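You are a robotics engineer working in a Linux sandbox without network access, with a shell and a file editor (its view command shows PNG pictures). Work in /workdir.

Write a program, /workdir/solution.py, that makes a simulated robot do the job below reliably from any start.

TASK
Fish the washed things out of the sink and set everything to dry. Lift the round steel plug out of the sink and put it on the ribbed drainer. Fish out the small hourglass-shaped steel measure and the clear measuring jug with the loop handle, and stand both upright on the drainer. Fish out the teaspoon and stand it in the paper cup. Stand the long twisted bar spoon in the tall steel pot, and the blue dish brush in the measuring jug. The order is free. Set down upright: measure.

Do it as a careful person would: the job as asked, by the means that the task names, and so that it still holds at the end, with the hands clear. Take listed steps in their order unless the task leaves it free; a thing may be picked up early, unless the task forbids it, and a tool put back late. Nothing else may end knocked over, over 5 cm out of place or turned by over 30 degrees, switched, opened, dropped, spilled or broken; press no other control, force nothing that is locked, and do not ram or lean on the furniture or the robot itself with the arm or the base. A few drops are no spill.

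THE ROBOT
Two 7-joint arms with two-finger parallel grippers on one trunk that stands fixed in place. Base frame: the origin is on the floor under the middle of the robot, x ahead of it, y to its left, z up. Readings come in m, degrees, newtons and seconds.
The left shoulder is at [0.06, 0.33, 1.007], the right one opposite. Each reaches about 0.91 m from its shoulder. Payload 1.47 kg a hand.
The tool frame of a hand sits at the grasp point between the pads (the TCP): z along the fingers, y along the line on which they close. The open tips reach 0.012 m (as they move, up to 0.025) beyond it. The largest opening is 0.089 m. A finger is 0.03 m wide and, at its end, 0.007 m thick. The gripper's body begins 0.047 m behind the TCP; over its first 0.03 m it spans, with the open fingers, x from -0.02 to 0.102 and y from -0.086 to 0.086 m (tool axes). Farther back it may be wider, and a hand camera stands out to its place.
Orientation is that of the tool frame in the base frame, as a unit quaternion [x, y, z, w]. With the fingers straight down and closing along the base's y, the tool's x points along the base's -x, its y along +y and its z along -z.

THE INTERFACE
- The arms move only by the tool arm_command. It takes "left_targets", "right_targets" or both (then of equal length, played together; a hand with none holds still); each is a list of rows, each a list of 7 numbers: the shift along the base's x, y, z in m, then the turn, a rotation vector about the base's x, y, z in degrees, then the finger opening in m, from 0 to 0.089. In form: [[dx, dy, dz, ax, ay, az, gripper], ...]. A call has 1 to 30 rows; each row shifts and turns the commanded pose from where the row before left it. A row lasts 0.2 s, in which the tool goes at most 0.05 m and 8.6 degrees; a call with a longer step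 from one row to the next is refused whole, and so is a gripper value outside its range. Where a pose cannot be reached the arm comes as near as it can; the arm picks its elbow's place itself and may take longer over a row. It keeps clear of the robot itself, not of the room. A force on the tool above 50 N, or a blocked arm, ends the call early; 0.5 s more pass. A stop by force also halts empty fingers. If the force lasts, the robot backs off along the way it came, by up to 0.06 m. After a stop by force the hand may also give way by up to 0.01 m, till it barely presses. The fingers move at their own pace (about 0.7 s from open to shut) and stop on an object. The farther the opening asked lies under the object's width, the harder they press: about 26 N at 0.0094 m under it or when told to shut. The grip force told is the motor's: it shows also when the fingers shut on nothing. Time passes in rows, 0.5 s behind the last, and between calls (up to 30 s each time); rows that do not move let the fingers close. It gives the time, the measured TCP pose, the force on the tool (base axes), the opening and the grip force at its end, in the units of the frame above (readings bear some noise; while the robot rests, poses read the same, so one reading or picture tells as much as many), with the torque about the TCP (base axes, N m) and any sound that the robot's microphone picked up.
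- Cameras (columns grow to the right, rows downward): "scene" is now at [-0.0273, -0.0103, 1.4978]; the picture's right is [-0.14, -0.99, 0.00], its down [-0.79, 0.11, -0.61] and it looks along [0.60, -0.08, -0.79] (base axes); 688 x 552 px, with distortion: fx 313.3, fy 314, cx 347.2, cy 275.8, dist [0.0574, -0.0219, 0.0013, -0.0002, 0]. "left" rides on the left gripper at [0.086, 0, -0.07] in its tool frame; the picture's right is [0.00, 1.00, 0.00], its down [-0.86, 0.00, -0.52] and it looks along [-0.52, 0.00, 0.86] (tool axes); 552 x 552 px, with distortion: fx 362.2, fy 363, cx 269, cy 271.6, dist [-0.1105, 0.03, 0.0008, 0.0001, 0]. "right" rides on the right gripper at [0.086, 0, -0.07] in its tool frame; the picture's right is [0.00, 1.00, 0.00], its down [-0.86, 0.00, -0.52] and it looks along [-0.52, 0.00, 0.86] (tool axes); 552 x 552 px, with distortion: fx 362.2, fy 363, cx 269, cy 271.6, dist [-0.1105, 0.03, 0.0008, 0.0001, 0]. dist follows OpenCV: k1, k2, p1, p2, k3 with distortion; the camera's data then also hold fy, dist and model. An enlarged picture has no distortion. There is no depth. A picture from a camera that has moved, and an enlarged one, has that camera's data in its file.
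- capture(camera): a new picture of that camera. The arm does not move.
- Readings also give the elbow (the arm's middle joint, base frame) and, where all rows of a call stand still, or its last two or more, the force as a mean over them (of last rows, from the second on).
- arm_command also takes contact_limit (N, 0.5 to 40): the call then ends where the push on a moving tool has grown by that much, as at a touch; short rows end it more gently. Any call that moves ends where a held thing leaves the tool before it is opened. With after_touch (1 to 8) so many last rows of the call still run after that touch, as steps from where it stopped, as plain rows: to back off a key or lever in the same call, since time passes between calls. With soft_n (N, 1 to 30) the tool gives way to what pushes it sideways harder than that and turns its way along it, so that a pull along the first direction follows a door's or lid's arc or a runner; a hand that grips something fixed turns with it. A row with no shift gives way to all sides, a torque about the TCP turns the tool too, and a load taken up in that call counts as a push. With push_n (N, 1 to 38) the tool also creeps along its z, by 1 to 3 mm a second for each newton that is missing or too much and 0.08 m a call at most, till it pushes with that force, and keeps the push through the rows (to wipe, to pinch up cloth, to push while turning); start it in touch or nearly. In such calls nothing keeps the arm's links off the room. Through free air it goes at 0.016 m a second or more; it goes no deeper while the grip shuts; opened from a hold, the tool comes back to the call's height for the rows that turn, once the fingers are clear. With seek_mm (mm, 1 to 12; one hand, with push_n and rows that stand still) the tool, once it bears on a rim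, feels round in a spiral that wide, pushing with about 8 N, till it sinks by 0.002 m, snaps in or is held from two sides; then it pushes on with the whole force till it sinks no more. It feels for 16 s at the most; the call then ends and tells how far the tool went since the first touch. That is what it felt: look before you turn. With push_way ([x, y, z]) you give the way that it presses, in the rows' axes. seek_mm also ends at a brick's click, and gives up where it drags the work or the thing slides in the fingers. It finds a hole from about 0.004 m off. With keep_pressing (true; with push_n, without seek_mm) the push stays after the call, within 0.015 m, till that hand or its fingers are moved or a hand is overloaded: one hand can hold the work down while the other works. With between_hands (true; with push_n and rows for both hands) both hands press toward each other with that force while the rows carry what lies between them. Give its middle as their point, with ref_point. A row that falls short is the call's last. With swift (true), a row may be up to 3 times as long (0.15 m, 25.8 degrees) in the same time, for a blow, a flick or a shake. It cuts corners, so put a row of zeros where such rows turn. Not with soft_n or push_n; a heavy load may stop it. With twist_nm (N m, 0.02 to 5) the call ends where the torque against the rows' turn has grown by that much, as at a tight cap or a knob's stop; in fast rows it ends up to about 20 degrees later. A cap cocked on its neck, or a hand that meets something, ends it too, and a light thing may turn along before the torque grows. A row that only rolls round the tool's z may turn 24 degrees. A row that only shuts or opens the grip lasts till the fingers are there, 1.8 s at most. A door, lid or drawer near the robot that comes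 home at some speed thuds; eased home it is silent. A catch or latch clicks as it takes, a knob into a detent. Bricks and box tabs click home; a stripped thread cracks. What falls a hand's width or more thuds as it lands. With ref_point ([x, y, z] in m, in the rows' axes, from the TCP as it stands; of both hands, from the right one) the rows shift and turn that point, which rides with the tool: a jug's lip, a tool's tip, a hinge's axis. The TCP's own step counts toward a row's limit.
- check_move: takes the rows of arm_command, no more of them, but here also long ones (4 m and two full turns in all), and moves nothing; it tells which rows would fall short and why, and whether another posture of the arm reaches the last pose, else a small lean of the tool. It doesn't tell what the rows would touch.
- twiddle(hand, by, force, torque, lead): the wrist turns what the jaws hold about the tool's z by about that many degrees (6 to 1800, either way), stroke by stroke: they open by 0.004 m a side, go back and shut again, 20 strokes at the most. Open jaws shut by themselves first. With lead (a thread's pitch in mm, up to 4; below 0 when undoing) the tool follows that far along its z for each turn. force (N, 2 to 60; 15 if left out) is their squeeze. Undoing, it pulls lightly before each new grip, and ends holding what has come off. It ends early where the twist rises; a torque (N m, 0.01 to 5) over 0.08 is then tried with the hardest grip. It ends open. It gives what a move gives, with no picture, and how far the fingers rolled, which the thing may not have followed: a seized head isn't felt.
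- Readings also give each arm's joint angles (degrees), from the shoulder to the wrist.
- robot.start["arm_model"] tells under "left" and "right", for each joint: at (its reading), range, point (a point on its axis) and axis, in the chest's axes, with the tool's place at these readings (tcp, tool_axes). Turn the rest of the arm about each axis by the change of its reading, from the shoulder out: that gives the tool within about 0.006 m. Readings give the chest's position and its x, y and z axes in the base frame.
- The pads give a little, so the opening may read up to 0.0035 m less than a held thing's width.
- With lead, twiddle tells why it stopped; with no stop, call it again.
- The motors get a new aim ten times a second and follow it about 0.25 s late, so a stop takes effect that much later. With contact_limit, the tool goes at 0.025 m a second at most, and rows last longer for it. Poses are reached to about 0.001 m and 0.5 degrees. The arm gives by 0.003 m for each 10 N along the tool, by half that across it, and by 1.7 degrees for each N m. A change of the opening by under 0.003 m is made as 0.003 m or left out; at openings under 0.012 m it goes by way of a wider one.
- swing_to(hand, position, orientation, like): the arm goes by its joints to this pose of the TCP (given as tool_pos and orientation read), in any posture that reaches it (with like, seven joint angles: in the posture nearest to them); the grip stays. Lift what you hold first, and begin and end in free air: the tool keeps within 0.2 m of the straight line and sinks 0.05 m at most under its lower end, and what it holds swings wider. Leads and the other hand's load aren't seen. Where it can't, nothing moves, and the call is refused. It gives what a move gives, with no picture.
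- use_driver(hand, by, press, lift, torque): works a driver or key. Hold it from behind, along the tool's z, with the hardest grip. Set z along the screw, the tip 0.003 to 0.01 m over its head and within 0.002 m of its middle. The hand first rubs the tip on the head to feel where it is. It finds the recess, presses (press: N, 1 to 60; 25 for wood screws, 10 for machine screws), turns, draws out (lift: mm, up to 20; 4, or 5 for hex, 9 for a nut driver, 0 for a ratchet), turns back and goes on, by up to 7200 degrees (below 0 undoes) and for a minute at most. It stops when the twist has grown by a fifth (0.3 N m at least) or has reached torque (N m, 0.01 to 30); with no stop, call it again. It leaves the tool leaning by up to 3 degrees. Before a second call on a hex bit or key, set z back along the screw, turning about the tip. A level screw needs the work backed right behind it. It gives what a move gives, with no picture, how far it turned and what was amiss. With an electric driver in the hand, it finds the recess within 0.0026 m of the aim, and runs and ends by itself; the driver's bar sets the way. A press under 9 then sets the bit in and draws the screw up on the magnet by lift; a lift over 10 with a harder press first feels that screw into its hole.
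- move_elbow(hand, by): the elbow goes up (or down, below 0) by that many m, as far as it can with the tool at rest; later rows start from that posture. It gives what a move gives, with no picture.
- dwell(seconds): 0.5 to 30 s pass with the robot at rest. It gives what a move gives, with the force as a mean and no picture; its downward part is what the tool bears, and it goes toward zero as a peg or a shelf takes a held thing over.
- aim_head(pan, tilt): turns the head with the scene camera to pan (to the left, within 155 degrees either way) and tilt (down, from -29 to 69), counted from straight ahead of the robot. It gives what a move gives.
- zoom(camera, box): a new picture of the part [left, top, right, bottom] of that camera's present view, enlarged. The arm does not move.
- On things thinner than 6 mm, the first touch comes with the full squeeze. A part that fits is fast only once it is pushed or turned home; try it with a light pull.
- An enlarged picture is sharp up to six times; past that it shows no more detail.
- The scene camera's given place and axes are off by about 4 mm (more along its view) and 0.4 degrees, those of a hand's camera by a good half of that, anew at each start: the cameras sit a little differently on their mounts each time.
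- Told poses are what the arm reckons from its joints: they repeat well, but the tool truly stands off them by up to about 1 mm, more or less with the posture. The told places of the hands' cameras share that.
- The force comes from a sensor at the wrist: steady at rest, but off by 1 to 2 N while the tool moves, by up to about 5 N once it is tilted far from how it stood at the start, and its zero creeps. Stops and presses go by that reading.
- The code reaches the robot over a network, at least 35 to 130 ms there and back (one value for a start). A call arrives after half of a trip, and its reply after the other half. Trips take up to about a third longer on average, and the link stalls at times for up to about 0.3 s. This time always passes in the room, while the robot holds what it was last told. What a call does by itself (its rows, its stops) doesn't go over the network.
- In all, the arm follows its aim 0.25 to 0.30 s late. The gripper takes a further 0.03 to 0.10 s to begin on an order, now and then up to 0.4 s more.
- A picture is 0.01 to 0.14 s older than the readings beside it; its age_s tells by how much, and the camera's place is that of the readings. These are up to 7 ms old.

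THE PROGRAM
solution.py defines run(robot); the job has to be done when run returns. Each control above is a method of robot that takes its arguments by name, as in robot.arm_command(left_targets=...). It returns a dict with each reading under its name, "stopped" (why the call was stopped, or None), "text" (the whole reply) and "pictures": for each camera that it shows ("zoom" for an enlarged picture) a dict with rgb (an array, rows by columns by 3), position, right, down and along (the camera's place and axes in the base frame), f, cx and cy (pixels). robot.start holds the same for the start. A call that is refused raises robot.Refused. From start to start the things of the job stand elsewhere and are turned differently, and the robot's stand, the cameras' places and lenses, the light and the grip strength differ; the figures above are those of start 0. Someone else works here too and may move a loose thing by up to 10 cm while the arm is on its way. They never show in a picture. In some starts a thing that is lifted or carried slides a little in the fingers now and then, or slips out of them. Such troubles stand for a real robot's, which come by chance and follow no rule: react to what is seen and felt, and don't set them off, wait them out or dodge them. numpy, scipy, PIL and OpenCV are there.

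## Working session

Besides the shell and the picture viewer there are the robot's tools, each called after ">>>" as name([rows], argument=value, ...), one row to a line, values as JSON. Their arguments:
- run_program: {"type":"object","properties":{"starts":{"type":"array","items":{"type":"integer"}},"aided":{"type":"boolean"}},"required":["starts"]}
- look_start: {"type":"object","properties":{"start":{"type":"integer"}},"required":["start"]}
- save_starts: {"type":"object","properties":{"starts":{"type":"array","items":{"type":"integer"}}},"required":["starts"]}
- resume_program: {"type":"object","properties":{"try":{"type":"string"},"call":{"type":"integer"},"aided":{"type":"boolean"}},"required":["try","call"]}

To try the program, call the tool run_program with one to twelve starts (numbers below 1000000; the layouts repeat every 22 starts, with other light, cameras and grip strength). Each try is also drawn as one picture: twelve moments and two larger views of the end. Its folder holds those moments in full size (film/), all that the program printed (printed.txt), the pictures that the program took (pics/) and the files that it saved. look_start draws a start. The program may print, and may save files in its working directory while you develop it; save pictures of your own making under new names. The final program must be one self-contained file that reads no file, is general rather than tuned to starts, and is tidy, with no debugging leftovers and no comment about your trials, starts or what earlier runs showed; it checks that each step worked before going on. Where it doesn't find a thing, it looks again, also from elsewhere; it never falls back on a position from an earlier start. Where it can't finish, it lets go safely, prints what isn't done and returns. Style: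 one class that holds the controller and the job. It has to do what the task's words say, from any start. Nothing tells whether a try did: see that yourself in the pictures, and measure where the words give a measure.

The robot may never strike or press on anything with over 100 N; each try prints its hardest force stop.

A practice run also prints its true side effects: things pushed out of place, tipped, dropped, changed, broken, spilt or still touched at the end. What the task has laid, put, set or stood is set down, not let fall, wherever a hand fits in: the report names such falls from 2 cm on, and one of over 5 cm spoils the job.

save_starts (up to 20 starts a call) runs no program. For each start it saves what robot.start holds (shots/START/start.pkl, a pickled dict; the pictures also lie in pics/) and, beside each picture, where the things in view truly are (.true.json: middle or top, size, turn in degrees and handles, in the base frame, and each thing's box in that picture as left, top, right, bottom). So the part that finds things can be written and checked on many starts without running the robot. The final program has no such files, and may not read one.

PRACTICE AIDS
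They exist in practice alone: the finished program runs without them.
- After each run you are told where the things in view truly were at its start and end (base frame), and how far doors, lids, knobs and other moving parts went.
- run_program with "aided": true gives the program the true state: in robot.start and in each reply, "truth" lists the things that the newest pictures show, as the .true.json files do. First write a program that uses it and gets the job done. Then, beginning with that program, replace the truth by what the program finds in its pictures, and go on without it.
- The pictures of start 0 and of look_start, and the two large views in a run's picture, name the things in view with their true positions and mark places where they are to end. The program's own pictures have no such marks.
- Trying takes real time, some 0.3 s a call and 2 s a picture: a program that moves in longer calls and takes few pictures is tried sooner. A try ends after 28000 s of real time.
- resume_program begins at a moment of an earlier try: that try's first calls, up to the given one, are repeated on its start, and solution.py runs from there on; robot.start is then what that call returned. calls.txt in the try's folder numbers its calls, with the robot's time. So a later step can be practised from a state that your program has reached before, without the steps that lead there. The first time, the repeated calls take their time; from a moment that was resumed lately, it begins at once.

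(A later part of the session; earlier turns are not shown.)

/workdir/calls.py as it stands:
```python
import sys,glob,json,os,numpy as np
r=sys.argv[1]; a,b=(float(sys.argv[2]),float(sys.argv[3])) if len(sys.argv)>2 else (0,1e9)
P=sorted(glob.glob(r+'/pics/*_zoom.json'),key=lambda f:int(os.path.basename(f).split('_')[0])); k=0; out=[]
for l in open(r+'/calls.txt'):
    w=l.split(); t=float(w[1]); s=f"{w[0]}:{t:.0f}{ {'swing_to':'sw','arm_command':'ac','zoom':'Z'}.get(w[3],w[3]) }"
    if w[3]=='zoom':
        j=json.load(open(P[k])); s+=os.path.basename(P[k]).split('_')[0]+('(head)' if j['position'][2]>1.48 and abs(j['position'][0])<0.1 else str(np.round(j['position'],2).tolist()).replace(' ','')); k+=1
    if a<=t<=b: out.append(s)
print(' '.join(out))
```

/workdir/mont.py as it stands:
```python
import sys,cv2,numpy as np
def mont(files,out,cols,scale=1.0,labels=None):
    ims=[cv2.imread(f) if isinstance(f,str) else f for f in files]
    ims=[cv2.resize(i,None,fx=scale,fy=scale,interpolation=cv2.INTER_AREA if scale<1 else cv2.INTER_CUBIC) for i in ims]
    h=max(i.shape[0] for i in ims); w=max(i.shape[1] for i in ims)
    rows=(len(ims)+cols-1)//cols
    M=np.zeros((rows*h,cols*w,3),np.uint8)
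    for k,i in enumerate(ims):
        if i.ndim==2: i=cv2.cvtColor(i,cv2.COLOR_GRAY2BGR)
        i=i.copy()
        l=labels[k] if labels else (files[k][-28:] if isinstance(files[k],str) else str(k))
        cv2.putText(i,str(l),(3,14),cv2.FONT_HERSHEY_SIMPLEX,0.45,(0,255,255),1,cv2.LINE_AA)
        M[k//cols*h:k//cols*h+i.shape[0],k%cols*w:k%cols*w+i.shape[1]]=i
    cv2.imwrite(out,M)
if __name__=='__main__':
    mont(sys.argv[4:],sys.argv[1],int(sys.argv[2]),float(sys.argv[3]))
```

View /workdir/v/t176.png

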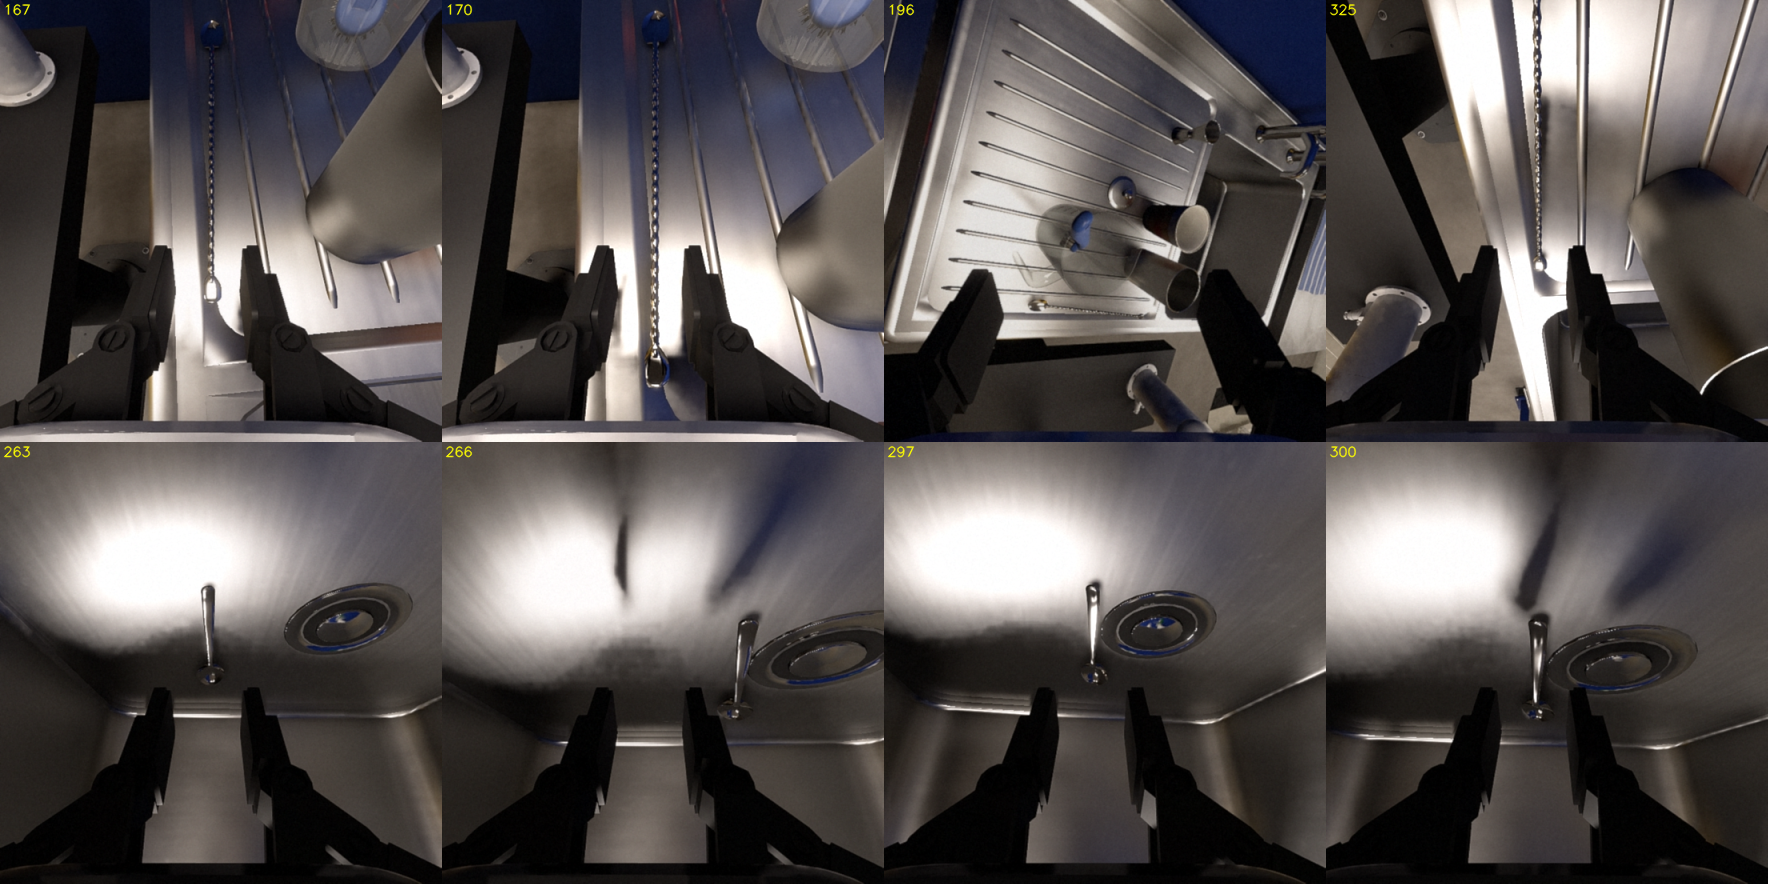

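>>> run_program(starts=[185,186,187,188,189,190,191,192,193,194], aided=false)

```text
start 185: the program ran to its end; ended at 348 s after 196 calls; force stops 0; side effects: none; picture: runs/045_start185/film.png
truly, at the start (base frame, m): plug middle [0.498, -0.456, 0.63], turned -11.0 degrees; steel sink drainer top [0.481, 0.07, 0.895], turned -90.0 degrees; spirit measure middle [0.656, -0.398, 0.661], turned -139.0 degrees; bar spoon middle [0.315, -0.075, 0.9], turned -46.0 degrees; teaspoon middle [0.327, -0.27, 0.624], turned 171.0 degrees; paper cup top [0.524, 0.031, 0.9], turned -153.0 degrees; measuring jug middle [0.423, -0.633, 0.689], turned -160.0 degrees; dish brush middle [0.393, 0.178, 0.915], turned 88.0 degrees; jug top [0.437, -0.628, 0.621], turned -160.0 degrees; steel pot middle [0.5, -0.121, 0.96], turned -162.0 degrees; paper cup middle [0.524, 0.031, 0.951], turned -153.0 degrees
truly, at the end (base frame, m): plug middle [0.306, 0.22, 0.908], turned 49.0 degrees; steel sink drainer top [0.481, 0.07, 0.895], turned -90.0 degrees; spirit measure middle [0.659, -0.08, 0.939], turned -49.0 degrees; bar spoon middle [0.483, -0.089, 1.025], turned -62.0 degrees; spoon pot top [0.5, -0.121, 0.899], turned -162.0 degrees; teaspoon middle [0.534, 0.038, 0.962], turned -152.0 degrees; measuring jug middle [0.596, 0.195, 0.967], turned -7.0 degrees; dish brush middle [0.613, 0.196, 1.015], turned 177.0 degrees; jug top [0.582, 0.197, 0.899], turned -7.0 degrees
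truly, parts that move: steel sink hot tap head turns from 0 (shut) to 85 (open) degrees: 0 at the start, 0 to 0 on the way, 0 at the end; spray bottle trigger turns from 0 (shut) to 20 (open) degrees: -0 at the start, -0 to -0 on the way, -0 at the end
everything is set to dry

start 186: the program ran to its end; ended at 460 s after 294 calls; force stops 0; side effects: none; picture: runs/045_start186/film.png
truly, at the start (base frame, m): plug middle [0.657, -0.19, 0.63], turned 126.0 degrees; steel sink drainer top [0.631, 0.32, 0.895], turned -90.0 degrees; spirit measure middle [0.775, -0.024, 0.661], turned 0.0 degrees; bar spoon middle [0.478, 0.172, 0.9], turned 148.0 degrees; spoon pot top [0.683, 0.215, 0.899], turned 166.0 degrees; teaspoon middle [0.508, -0.062, 0.624], turned -45.0 degrees; paper cup top [0.528, 0.521, 0.9], turned 165.0 degrees; measuring jug middle [0.486, -0.268, 0.689], turned 96.0 degrees; dish brush middle [0.736, 0.467, 0.915], turned -5.0 degrees; jug top [0.488, -0.283, 0.621], turned 96.0 degrees; steel pot middle [0.683, 0.215, 0.96], turned 166.0 degrees; paper cup middle [0.528, 0.521, 0.951], turned 165.0 degrees
truly, at the end (base frame, m): plug middle [0.808, 0.294, 0.908], turned 122.0 degrees; steel sink drainer top [0.631, 0.32, 0.895], turned -90.0 degrees; spirit measure middle [0.457, 0.17, 0.939], turned 60.0 degrees; bar spoon middle [0.719, 0.214, 1.026], turned 179.0 degrees; spoon pot top [0.683, 0.215, 0.899], turned 166.0 degrees; teaspoon middle [0.524, 0.532, 0.962], turned -60.0 degrees; paper cup top [0.528, 0.521, 0.9], turned 165.0 degrees; measuring jug middle [0.498, 0.332, 0.967], turned 125.0 degrees; dish brush middle [0.529, 0.283, 1.008], turned 133.0 degrees; jug top [0.506, 0.32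, 0.899], turned 125.0 degrees
truly, parts that move: steel sink cold tap head turns from 0 (shut) to 85 (open) degrees: 0 at the start, 0 to 0 on the way, 0 at the end
setback: not where expected: teaspoon
everything is set to dry

start 187: the program ran to its end; ended at 463 s after 299 calls; force stops 0; side effects: none; picture: runs/045_start187/film.png
truly, at the start (base frame, m): plug middle [0.68, -0.146, 0.63], turned 64.0 degrees; steel sink drainer top [0.681, 0.37, 0.895], turned -90.0 degrees; spirit measure middle [0.625, 0.04, 0.661], turned -146.0 degrees; bar spoon middle [0.46, 0.3, 0.899], turned 90.0 degrees; spoon pot top [0.634, 0.182, 0.899], turned 1.0 degrees; teaspoon middle [0.563, -0.185, 0.624], turned 86.0 degrees; paper cup top [0.533, 0.247, 0.9], turned -90.0 degrees; measuring jug middle [0.674, -0.338, 0.689], turned -178.0 degrees; dish brush middle [0.726, 0.41, 0.915], turned -60.0 degrees; jug top [0.688, -0.338, 0.621], turned -178.0 degrees; paper cup middle [0.533, 0.247, 0.951], turned -90.0 degrees; steel pot middle [0.634, 0.182, 0.96], turned 1.0 degrees
truly, at the end (base frame, m): plug middle [0.531, 0.419, 0.908], turned -80.0 degrees; steel sink drainer top [0.681, 0.37, 0.895], turned -90.0 degrees; spirit measure middle [0.529, 0.546, 0.939], turned 34.0 degrees; bar spoon middle [0.626, 0.146, 1.027], turned 70.0 degrees; teaspoon middle [0.538, 0.259, 0.963], turned -120.0 degrees; paper cup top [0.533, 0.247, 0.9], turned -90.0 degrees; measuring jug middle [0.618, 0.342, 0.967], turned 175.0 degrees; dish brush middle [0.677, 0.337, 1.017], turned -180.0 degrees; jug top [0.633, 0.34, 0.899], turned 175.0 degrees
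truly, parts that move: steel sink hot tap head turns from 0 (shut) to 85 (open) degrees: 0 at the start, 0 to 0 on the way, 0 at the end
setback: not where expected: teaspoon
everything is set to dry

start 188: the program ran to its end; ended at 423 s after 263 calls; force stops 0; side effects: none; picture: runs/045_start188/film.png
truly, at the start (base frame, m): plug middle [0.586, -0.203, 0.63], turned 90.0 degrees; steel sink drainer top [0.581, 0.32, 0.895], turned -90.0 degrees; spirit measure middle [0.674, -0.131, 0.661], turned -120.0 degrees; bar spoon middle [0.456, 0.294, 0.899], turned 3.0 degrees; spoon pot top [0.694, 0.252, 0.899], turned 32.0 degrees; teaspoon middle [0.46, -0.305, 0.624], turned -95.0 degrees; paper cup top [0.56, 0.175, 0.9], turned 21.0 degrees; measuring jug middle [0.61, -0.354, 0.689], turned 116.0 degrees; dish brush middle [0.427, 0.445, 0.915], turned 133.0 degrees; jug top [0.616, -0.367, 0.621], turned 116.0 degrees; paper cup middle [0.56, 0.175, 0.951], turned 21.0 degrees; steel pot middle [0.694, 0.252, 0.96], turned 32.0 degrees
truly, at the end (base frame, m): plug middle [0.73, 0.444, 0.908], turned 149.0 degrees; steel sink drainer top [0.581, 0.32, 0.895], turned -90.0 degrees; spirit measure middle [0.379, 0.146, 0.939], turned -57.0 degrees; bar spoon middle [0.664, 0.23, 1.027], turned 32.0 degrees; spoon pot top [0.694, 0.252, 0.899], turned 32.0 degrees; teaspoon middle [0.563, 0.184, 0.961], turned -121.0 degrees; paper cup top [0.56, 0.175, 0.9], turned 21.0 degrees; measuring jug middle [0.436, 0.234, 0.967], turned -68.0 degrees; dish brush middle [0.421, 0.281, 1.015], turned -85.0 degrees; jug top [0.431, 0.248, 0.899], turned -68.0 degrees
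truly, parts that move: steel sink cold tap head turns from 0 (shut) to 85 (open) degrees: 0 at the start, 0 to 0 on the way, 0 at the end; steel sink hot tap head turns from 0 (shut) to 85 (open) degrees: 0 at the start, 0 to 0 on the way, 0 at the end; spray bottle trigger turns from 0 (shut) to 20 (open) degrees: -0 at the start, -0 to -0 on the way, -0 at the end
setback: not where expected: teaspoon
setback: the left arm stopped: stopped in row 1 (left hand): the held thing left the tool; the commanded pose is now the measured one
everything is set to dry

start 189: the program ran to its end; ended at 437 s after 256 calls; force stops 0; side effects: none; picture: runs/045_start189/film.png
truly, at the start (base frame, m): plug middle [0.486, -0.303, 0.63], turned 90.0 degrees; steel sink drainer top [0.481, 0.22, 0.895], turned -90.0 degrees; spirit measure middle [0.38, -0.201, 0.661], turned 6.0 degrees; bar spoon middle [0.297, 0.186, 0.899], turned 113.0 degrees; teaspoon middle [0.292, -0.393, 0.624], turned 66.0 degrees; paper cup top [0.497, 0.22, 0.9], turned 82.0 degrees; measuring jug middle [0.478, -0.461, 0.689], turned -66.0 degrees; dish brush middle [0.401, 0.386, 0.915], turned 5.0 degrees; jug top [0.472, -0.448, 0.621], turned -66.0 degrees; steel pot middle [0.506, 0.075, 0.96], turned 77.0 degrees; paper cup middle [0.497, 0.22, 0.951], turned 82.0 degrees; steel sink hot tap head middle [0.746, -0.213, 1.073], turned to 0.0 degrees (shut 0.0, open 85.0)
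truly, at the end (base frame, m): plug middle [0.354, 0.243, 0.908], turned 150.0 degrees; steel sink drainer top [0.481, 0.22, 0.895], turned -90.0 degrees; spirit measure middle [0.657, 0.371, 0.939], turned -114.0 degrees; bar spoon middle [0.538, 0.058, 1.025], turned 149.0 degrees; teaspoon middle [0.501, 0.228, 0.961], turned -123.0 degrees; paper cup top [0.497, 0.22, 0.9], turned 82.0 degrees; measuring jug middle [0.63, 0.137, 0.967], turned 71.0 degrees; dish brush middle [0.642, 0.152, 1.017], turned -120.0 degrees; jug top [0.625, 0.123, 0.899], turned 71.0 degrees
truly, parts that move: steel sink hot tap head turns from 0 (shut) to 85 (open) degrees: 0 at the start, 0 to 0 on the way, 0 at the end; steel sink cold tap head turns from 0 (shut) to 85 (open) degrees: 0 at the start, 0 to 0 on the way, 0 at the end; spray bottle trigger turns from 0 (shut) to 20 (open) degrees: -0 at the start, -0 to -0 on the way, -0 at the end
setback: not where expected: jug
setback: not where expected: brush, jug
everything is set to dry

start 190: the program ran to its end; ended at 442 s after 277 calls; force stops 0; side effects: none; picture: runs/045_start190/film.png
truly, at the start (base frame, m): plug middle [0.636, -0.203, 0.63], turned 90.0 degrees; steel sink drainer top [0.631, 0.32, 0.895], turned -90.0 degrees; spirit measure middle [0.722, -0.12, 0.661], turned 84.0 degrees; bar spoon middle [0.41, 0.25, 0.899], turned 90.0 degrees; teaspoon middle [0.697, -0.023, 0.624], turned -169.0 degrees; paper cup top [0.497, 0.328, 0.9], turned -145.0 degrees; measuring jug middle [0.536, -0.334, 0.689], turned 13.0 degrees; dish brush middle [0.7, 0.278, 0.915], turned 9.0 degrees; jug top [0.522, -0.338, 0.621], turned 13.0 degrees; paper cup middle [0.497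, 0.328, 0.951], turned -145.0 degrees; steel pot middle [0.62, 0.12, 0.96], turned -62.0 degrees
truly, at the end (base frame, m): plug middle [0.482, 0.17, 0.908], turned -117.0 degrees; steel sink drainer top [0.631, 0.32, 0.895], turned -90.0 degrees; spirit measure middle [0.831, 0.149, 0.939], turned 84.0 degrees; bar spoon middle [0.651, 0.102, 1.025], turned 150.0 degrees; teaspoon middle [0.504, 0.343, 0.964], turned -122.0 degrees; paper cup top [0.497, 0.328, 0.9], turned -145.0 degrees; measuring jug middle [0.699, 0.449, 0.967], turned 7.0 degrees; dish brush middle [0.683, 0.415, 1.017], turned 97.0 degrees; jug top [0.684, 0.448, 0.899], turned 7.0 degrees
truly, parts that move: steel sink hot tap head turns from 0 (shut) to 85 (open) degrees: 0 at the start, 0 to 0 on the way, 0 at the end; spray bottle trigger turns from 0 (shut) to 20 (open) degrees: -0 at the start, -0 to -0 on the way, -0 at the end
setback: not where expected: plug
setback: not where expected: teaspoon
everything is set to dry

start 191: the program ran to its end; ended at 441 s after 275 calls; force stops 0; side effects: none; picture: runs/045_start191/film.png
truly, at the start (base frame, m): plug middle [0.627, -0.301, 0.63], turned -134.0 degrees; steel sink drainer top [0.631, 0.22, 0.895], turned -90.0 degrees; spirit measure middle [0.723, -0.33, 0.661], turned 70.0 degrees; bar spoon middle [0.414, 0.204, 0.899], turned -92.0 degrees; spoon pot top [0.627, 0.228, 0.899], turned -50.0 degrees; teaspoon middle [0.472, -0.214, 0.624], turned -137.0 degrees; paper cup top [0.501, 0.231, 0.9], turned -95.0 degrees; measuring jug middle [0.7, -0.452, 0.689], turned 177.0 degrees; dish brush middle [0.689, 0.413, 0.915], turned -4.0 degrees; jug top [0.714, -0.453, 0.621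], turned 177.0 degrees; paper cup middle [0.501, 0.231, 0.951], turned -95.0 degrees; steel pot middle [0.627, 0.228, 0.96], turned -50.0 degrees
truly, at the end (base frame, m): plug middle [0.455, 0.369, 0.908], turned -48.0 degrees; spirit measure middle [0.505, 0.095, 0.939], turned 103.0 degrees; bar spoon middle [0.627, 0.264, 1.026], turned -92.0 degrees; teaspoon middle [0.509, 0.245, 0.964], turned -120.0 degrees; paper cup top [0.501, 0.231, 0.9], turned -95.0 degrees; measuring jug middle [0.622, 0.086, 0.967], turned -145.0 degrees; dish brush middle [0.652, 0.062, 1.019], turned 121.0 degrees; jug top [0.634, 0.094, 0.899], turned -145.0 degrees
truly, parts that move: steel sink hot tap head turns from 0 (shut) to 85 (open) degrees: 0 at the start, 0 to 0 on the way, 0 at the end; spray bottle trigger turns from 0 (shut) to 20 (open) degrees: -0 at the start, -0 to -0 on the way, -0 at the end
setback: not where expected: jug
everything is set to dry

start 192: the program ran to its end; ended at 429 s after 273 calls; force stops 0; side effects: none; picture: runs/045_start192/film.png
truly, at the start (base frame, m): plug middle [0.619, -0.283, 0.63], turned -105.0 degrees; steel sink drainer top [0.631, 0.22, 0.895], turned -90.0 degrees; spirit measure middle [0.617, -0.122, 0.661], turned 46.0 degrees; bar spoon middle [0.381, 0.195, 0.899], turned -88.0 degrees; spoon pot top [0.492, 0.135, 0.899], turned -152.0 degrees; teaspoon middle [0.499, -0.326, 0.624], turned -44.0 degrees; paper cup top [0.724, 0.167, 0.9], turned -10.0 degrees; measuring jug middle [0.755, -0.373, 0.689], turned 95.0 degrees; dish brush middle [0.591, 0.388, 0.915], turned 50.0 degrees; jug top [0.756, -0.388, 0.621], turned 95.0 degrees; steel pot middle [0.492,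 0.135, 0.96], turned -152.0 degrees; paper cup middle [0.724, 0.167, 0.951], turned -10.0 degrees
truly, at the end (base frame, m): plug middle [0.456, 0.27, 0.908], turned 46.0 degrees; steel sink drainer top [0.631, 0.22, 0.895], turned -90.0 degrees; spirit measure middle [0.632, 0.043, 0.939], turned 46.0 degrees; bar spoon middle [0.496, 0.1, 1.026], turned 91.0 degrees; teaspoon middle [0.732, 0.182, 0.965], turned -122.0 degrees; paper cup top [0.724, 0.167, 0.9], turned -10.0 degrees; measuring jug middle [0.768, 0.341, 0.967], turned -146.0 degrees; dish brush middle [0.813, 0.35, 1.016], turned -178.0 degrees; jug top [0.78, 0.35, 0.899], turned -146.0 degrees
truly, parts that move: steel sink hot tap head turns from 0 (shut) to 85 (open) degrees: 0 at the start, 0 to 0 on the way, 0 at the end; spray bottle trigger turns from 0 (shut) to 20 (open) degrees: -0 at the start, -0 to -0 on the way, -0 at the end
setback: the grip missed the teaspoon
everything is set to dry

start 193: the program ran to its end; ended at 463 s after 268 calls; force stops 0; side effects: none; picture: runs/045_start193/film.png
truly, at the start (base frame, m): plug middle [0.529, -0.295, 0.63], turned -106.0 degrees; steel sink drainer top [0.531, 0.22, 0.895], turned -90.0 degrees; spirit measure middle [0.684, -0.163, 0.661], turned -58.0 degrees; bar spoon middle [0.302, 0.119, 0.899], turned 80.0 degrees; teaspoon middle [0.311, -0.368, 0.624], turned 78.0 degrees; paper cup top [0.428, 0.026, 0.9], turned 80.0 degrees; measuring jug middle [0.677, -0.329, 0.689], turned -91.0 degrees; dish brush middle [0.63, 0.279, 0.915], turned -151.0 degrees; jug top [0.677, -0.315, 0.621], turned -91.0 degrees; paper cup middle [0.428, 0.026, 0.951], turned 80.0 degrees; steel pot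 middle [0.582, 0.018, 0.96], turned 28.0 degrees
truly, at the end (base frame, m): plug middle [0.454, 0.146, 0.908], turned -76.0 degrees; steel sink drainer top [0.531, 0.22, 0.895], turned -90.0 degrees; spirit measure middle [0.68, 0.121, 0.939], turned -58.0 degrees; bar spoon middle [0.613, 0.0, 1.025], turned 149.0 degrees; teaspoon middle [0.442, 0.032, 0.963], turned -147.0 degrees; paper cup top [0.428, 0.026, 0.9], turned 80.0 degrees; measuring jug middle [0.449, 0.323, 0.967], turned -9.0 degrees; dish brush middle [0.434, 0.36, 1.018], turned -89.0 degrees; jug top [0.435, 0.325, 0.899], turned -9.0 degrees
truly, parts that move: steel sink cold tap head turns from 0 (shut) to 85 (open) degrees: 0 at the start, 0 to 0 on the way, 0 at the end; steel sink hot tap head turns from 0 (shut) to 85 (open) degrees: 0 at the start, 0 to 0 on the way, 0 at the end
setback: not where expected: teaspoon
everything is set to dry

start 194: the program ran to its end; ended at 459 s after 284 calls; force stops 0; side effects: none; picture: runs/045_start194/film.png
truly, at the start (base frame, m): plug middle [0.554, -0.285, 0.63], turned -71.0 degrees; steel sink drainer top [0.531, 0.22, 0.895], turned -90.0 degrees; spirit measure middle [0.439, -0.312, 0.661], turned 51.0 degrees; bar spoon middle [0.379, 0.143, 0.899], turned 136.0 degrees; teaspoon middle [0.388, -0.086, 0.624], turned -5.0 degrees; paper cup top [0.402, 0.366, 0.9], turned 152.0 degrees; measuring jug middle [0.486, -0.48, 0.689], turned -18.0 degrees; dish brush middle [0.569, 0.248, 0.915], turned 72.0 degrees; paper cup middle [0.402, 0.366, 0.951], turned 152.0 degrees; steel pot middle [0.603, 0.038, 0.96], turned -155.0 degrees
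truly, at the end (base frame, m): plug middle [0.356, 0.071, 0.908], turned -12.0 degrees; steel sink drainer top [0.531, 0.22, 0.895], turned -90.0 degrees; spirit measure middle [0.704, 0.201, 0.939], turned 138.0 degrees; bar spoon middle [0.635, 0.021, 1.025], turned 150.0 degrees; teaspoon middle [0.389, 0.366, 0.963], turned 0.0 degrees; paper cup top [0.402, 0.366, 0.9], turned 152.0 degrees; measuring jug middle [0.374, 0.209, 0.967], turned 120.0 degrees; dish brush middle [0.402, 0.226, 1.019], turned -121.0 degrees; jug top [0.381, 0.196, 0.899], turned 120.0 degrees; paper cup middle [0.402, 0.366, 0.951], turned 152.0 degrees
truly, parts that move: steel sink cold tap head turns from 0 (shut) to 85 (open) degrees: 0 at the start, 0 to 0 on the way, 0 at the end; steel sink hot tap head turns from 0 (shut) to 85 (open) degrees: 0 at the start, 0 to 0 on the way, 0 at the end
setback: not where expected: teaspoon
everything is set to dry
```

```bash
cd /workdir; cmp solution.py old/final_v5.py && cmp solution.py runs/045_start194/solution.py && echo same; cat runs/04[45]_start*/printed.txt | sort | uniq -c; for d in runs/04[45]_start*; do grep -q "not where" $d/printed.txt && echo x; done | wc -l; grep -n dwell runs/045_start188/calls.txt runs/045_start189/calls.txt; python calls.py runs/045_start188 230 430 | fold -w 220;  python calls.py runs/045_start189 190 300 | fold -w 220; python - <<'EOF'
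import glob
from mont import mont
F=[];L=[]
for d in sorted(glob.glob('runs/045_start*')):
    p=sorted(glob.glob(d+'/pics/*zoom*.png'))
    F.append(p[-1]); L.append(d[-3:])
mont(F,'v/end045.png',4,0.7,L)
EOF
```

```text
same
     22 everything is set to dry
      2 setback: not where expected: bar spoon
      1 setback: not where expected: brush, jug
      5 setback: not where expected: jug
      1 setback: not where expected: plug
     10 setback: not where expected: teaspoon
      1 setback: the grip missed the bar spoon
      2 setback: the grip missed the teaspoon
      1 setback: the left arm stopped: stopped in row 1 (left hand): the held thing left the tool; the commanded pose is now the measured one
12
runs/045_start188/calls.txt:90:90 141.9 s dwell
runs/045_start188/calls.txt:212:212 331.3 s dwell
runs/045_start189/calls.txt:49:49 87.1 s dwell
runs/045_start189/calls.txt:150:150 246.3 s dwell
146:231ac 147:232ac 148:234ac 149:235ac 150:237sw 151:239sw 152:240sw 153:241Z182[0.64,0.12,1.2] 154:241Z183(head) 155:245sw 156:246Z185[0.33,0.26,1.44] 157:248sw 158:250sw 159:253sw 160:255sw 161:255Z191[0.62,0.1,1.17] 
162:255Z192(head) 163:257ac 164:263ac 165:265ac 166:268ac 167:270ac 168:272ac 169:272Z200[0.61,0.04,1.05] 170:272Z201(head) 171:275ac 172:278sw 173:279sw 174:280sw 175:282sw 176:282Z208[0.72,-0.33,0.91] 177:282Z209(head)
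 178:283ac 179:284Z211[0.72,-0.34,0.85] 180:284Z212(head) 181:286ac 182:288ac 183:289ac 184:290ac 185:295sw 186:296sw 187:299sw 188:300sw 189:300Z222[0.33,0.21,1.15] 190:301Z223(head) 191:302ac 192:306ac 193:307ac 194:30
9ac 195:310ac 196:313ac 197:313Z231[0.33,0.21,1.17] 198:313Z232(head) 199:316sw 200:317sw 201:319ac 202:322sw 203:322Z237[0.53,0.33,1.09] 204:322Z238(head) 205:324ac 206:324Z240[0.53,0.33,1.03] 207:324Z241(head) 208:326a
c 209:328ac 210:329ac 211:330ac 212:331dwell 213:334ac 214:336ac 215:338sw 216:338Z251(head) 217:340ac 218:342sw 219:343sw 220:343Z255[0.6,-0.05,1.09] 221:346sw 222:346Z257[0.6,-0.35,1.09] 223:348sw 224:349sw 225:349Z261
(head) 226:351ac 227:352sw 228:352Z264[0.49,0.47,1.36] 229:354sw 230:354Z266[0.49,0.17,1.36] 231:374ac 232:376sw 233:377sw 234:377Z271[0.53,0.33,1.09] 235:377Z272(head) 236:379ac 237:379Z274[0.53,0.33,1.03] 238:379Z275(h
ead) 239:382ac 240:383ac 241:385ac 242:387ac 243:389sw 244:391sw 245:393sw 246:394sw 247:394Z285[0.43,0.26,1.38] 248:394Z286(head) 249:396ac 250:402ac 251:404ac 252:406ac 253:408ac 254:410ac 255:410Z293[0.43,0.19,1.24] 2
56:410Z294(head) 257:413sw 258:415sw 259:416Z298(head) 260:417ac 261:419sw 262:419Z301[0.49,0.47,1.36] 263:423sw
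114:192ac 115:194ac 116:195ac 117:198ac 118:199ac 119:201ac 120:201Z143[0.39,0.31,1.07] 121:201Z144(head) 122:204sw 123:206sw 124:207ac 125:211sw 126:211Z150[0.25,0.37,1.09] 127:211Z151(head) 128:213ac 129:213Z153[0.25,0
.37,1.03] 130:213Z154(head) 131:216ac 132:217ac 133:218ac 134:220ac 135:222sw 136:224sw 137:225sw 138:226sw 139:227sw 140:227Z167[0.63,0.14,1.38] 141:227Z168(head) 142:230ac 143:236ac 144:238ac 145:241ac 146:242ac 147:24
4ac 148:244Z177[0.6,0.08,1.24] 149:244Z178(head) 150:246dwell 151:247ac 152:249ac 153:251sw 154:254sw 155:254Z184(head) 156:255ac 157:257sw 158:259sw 159:259Z189[0.5,-0.15,1.09] 160:261sw 161:261Z191[0.5,-0.45,1.09] 162:
263sw 163:263Z193(head) 164:264ac 165:266sw 166:266Z196[0.39,0.37,1.36] 167:268sw 168:268Z198[0.39,0.07,1.36] 169:296ac 170:297sw 171:297Z202[0.37,0.0,1.02] 172:297Z203(head) 173:299ac 174:300Z205[0.37,0.03,0.97] 175:300
Z206(head)
```

View /workdir/v/end045.png

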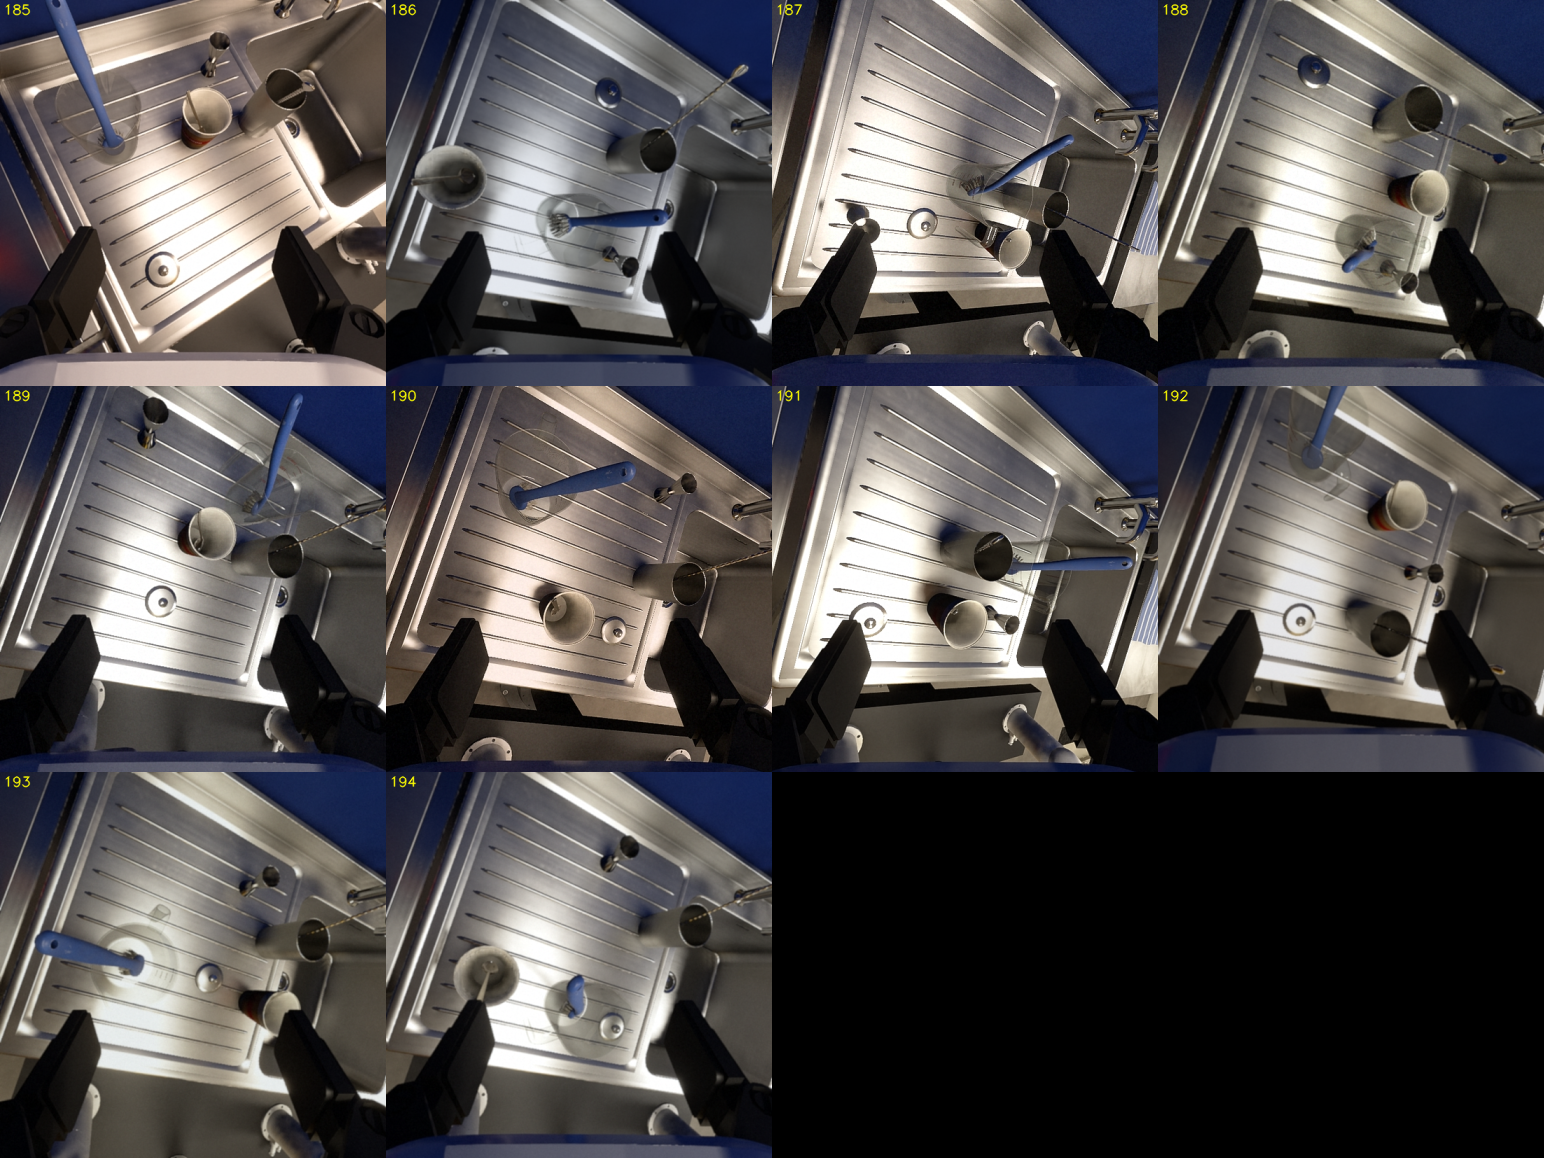

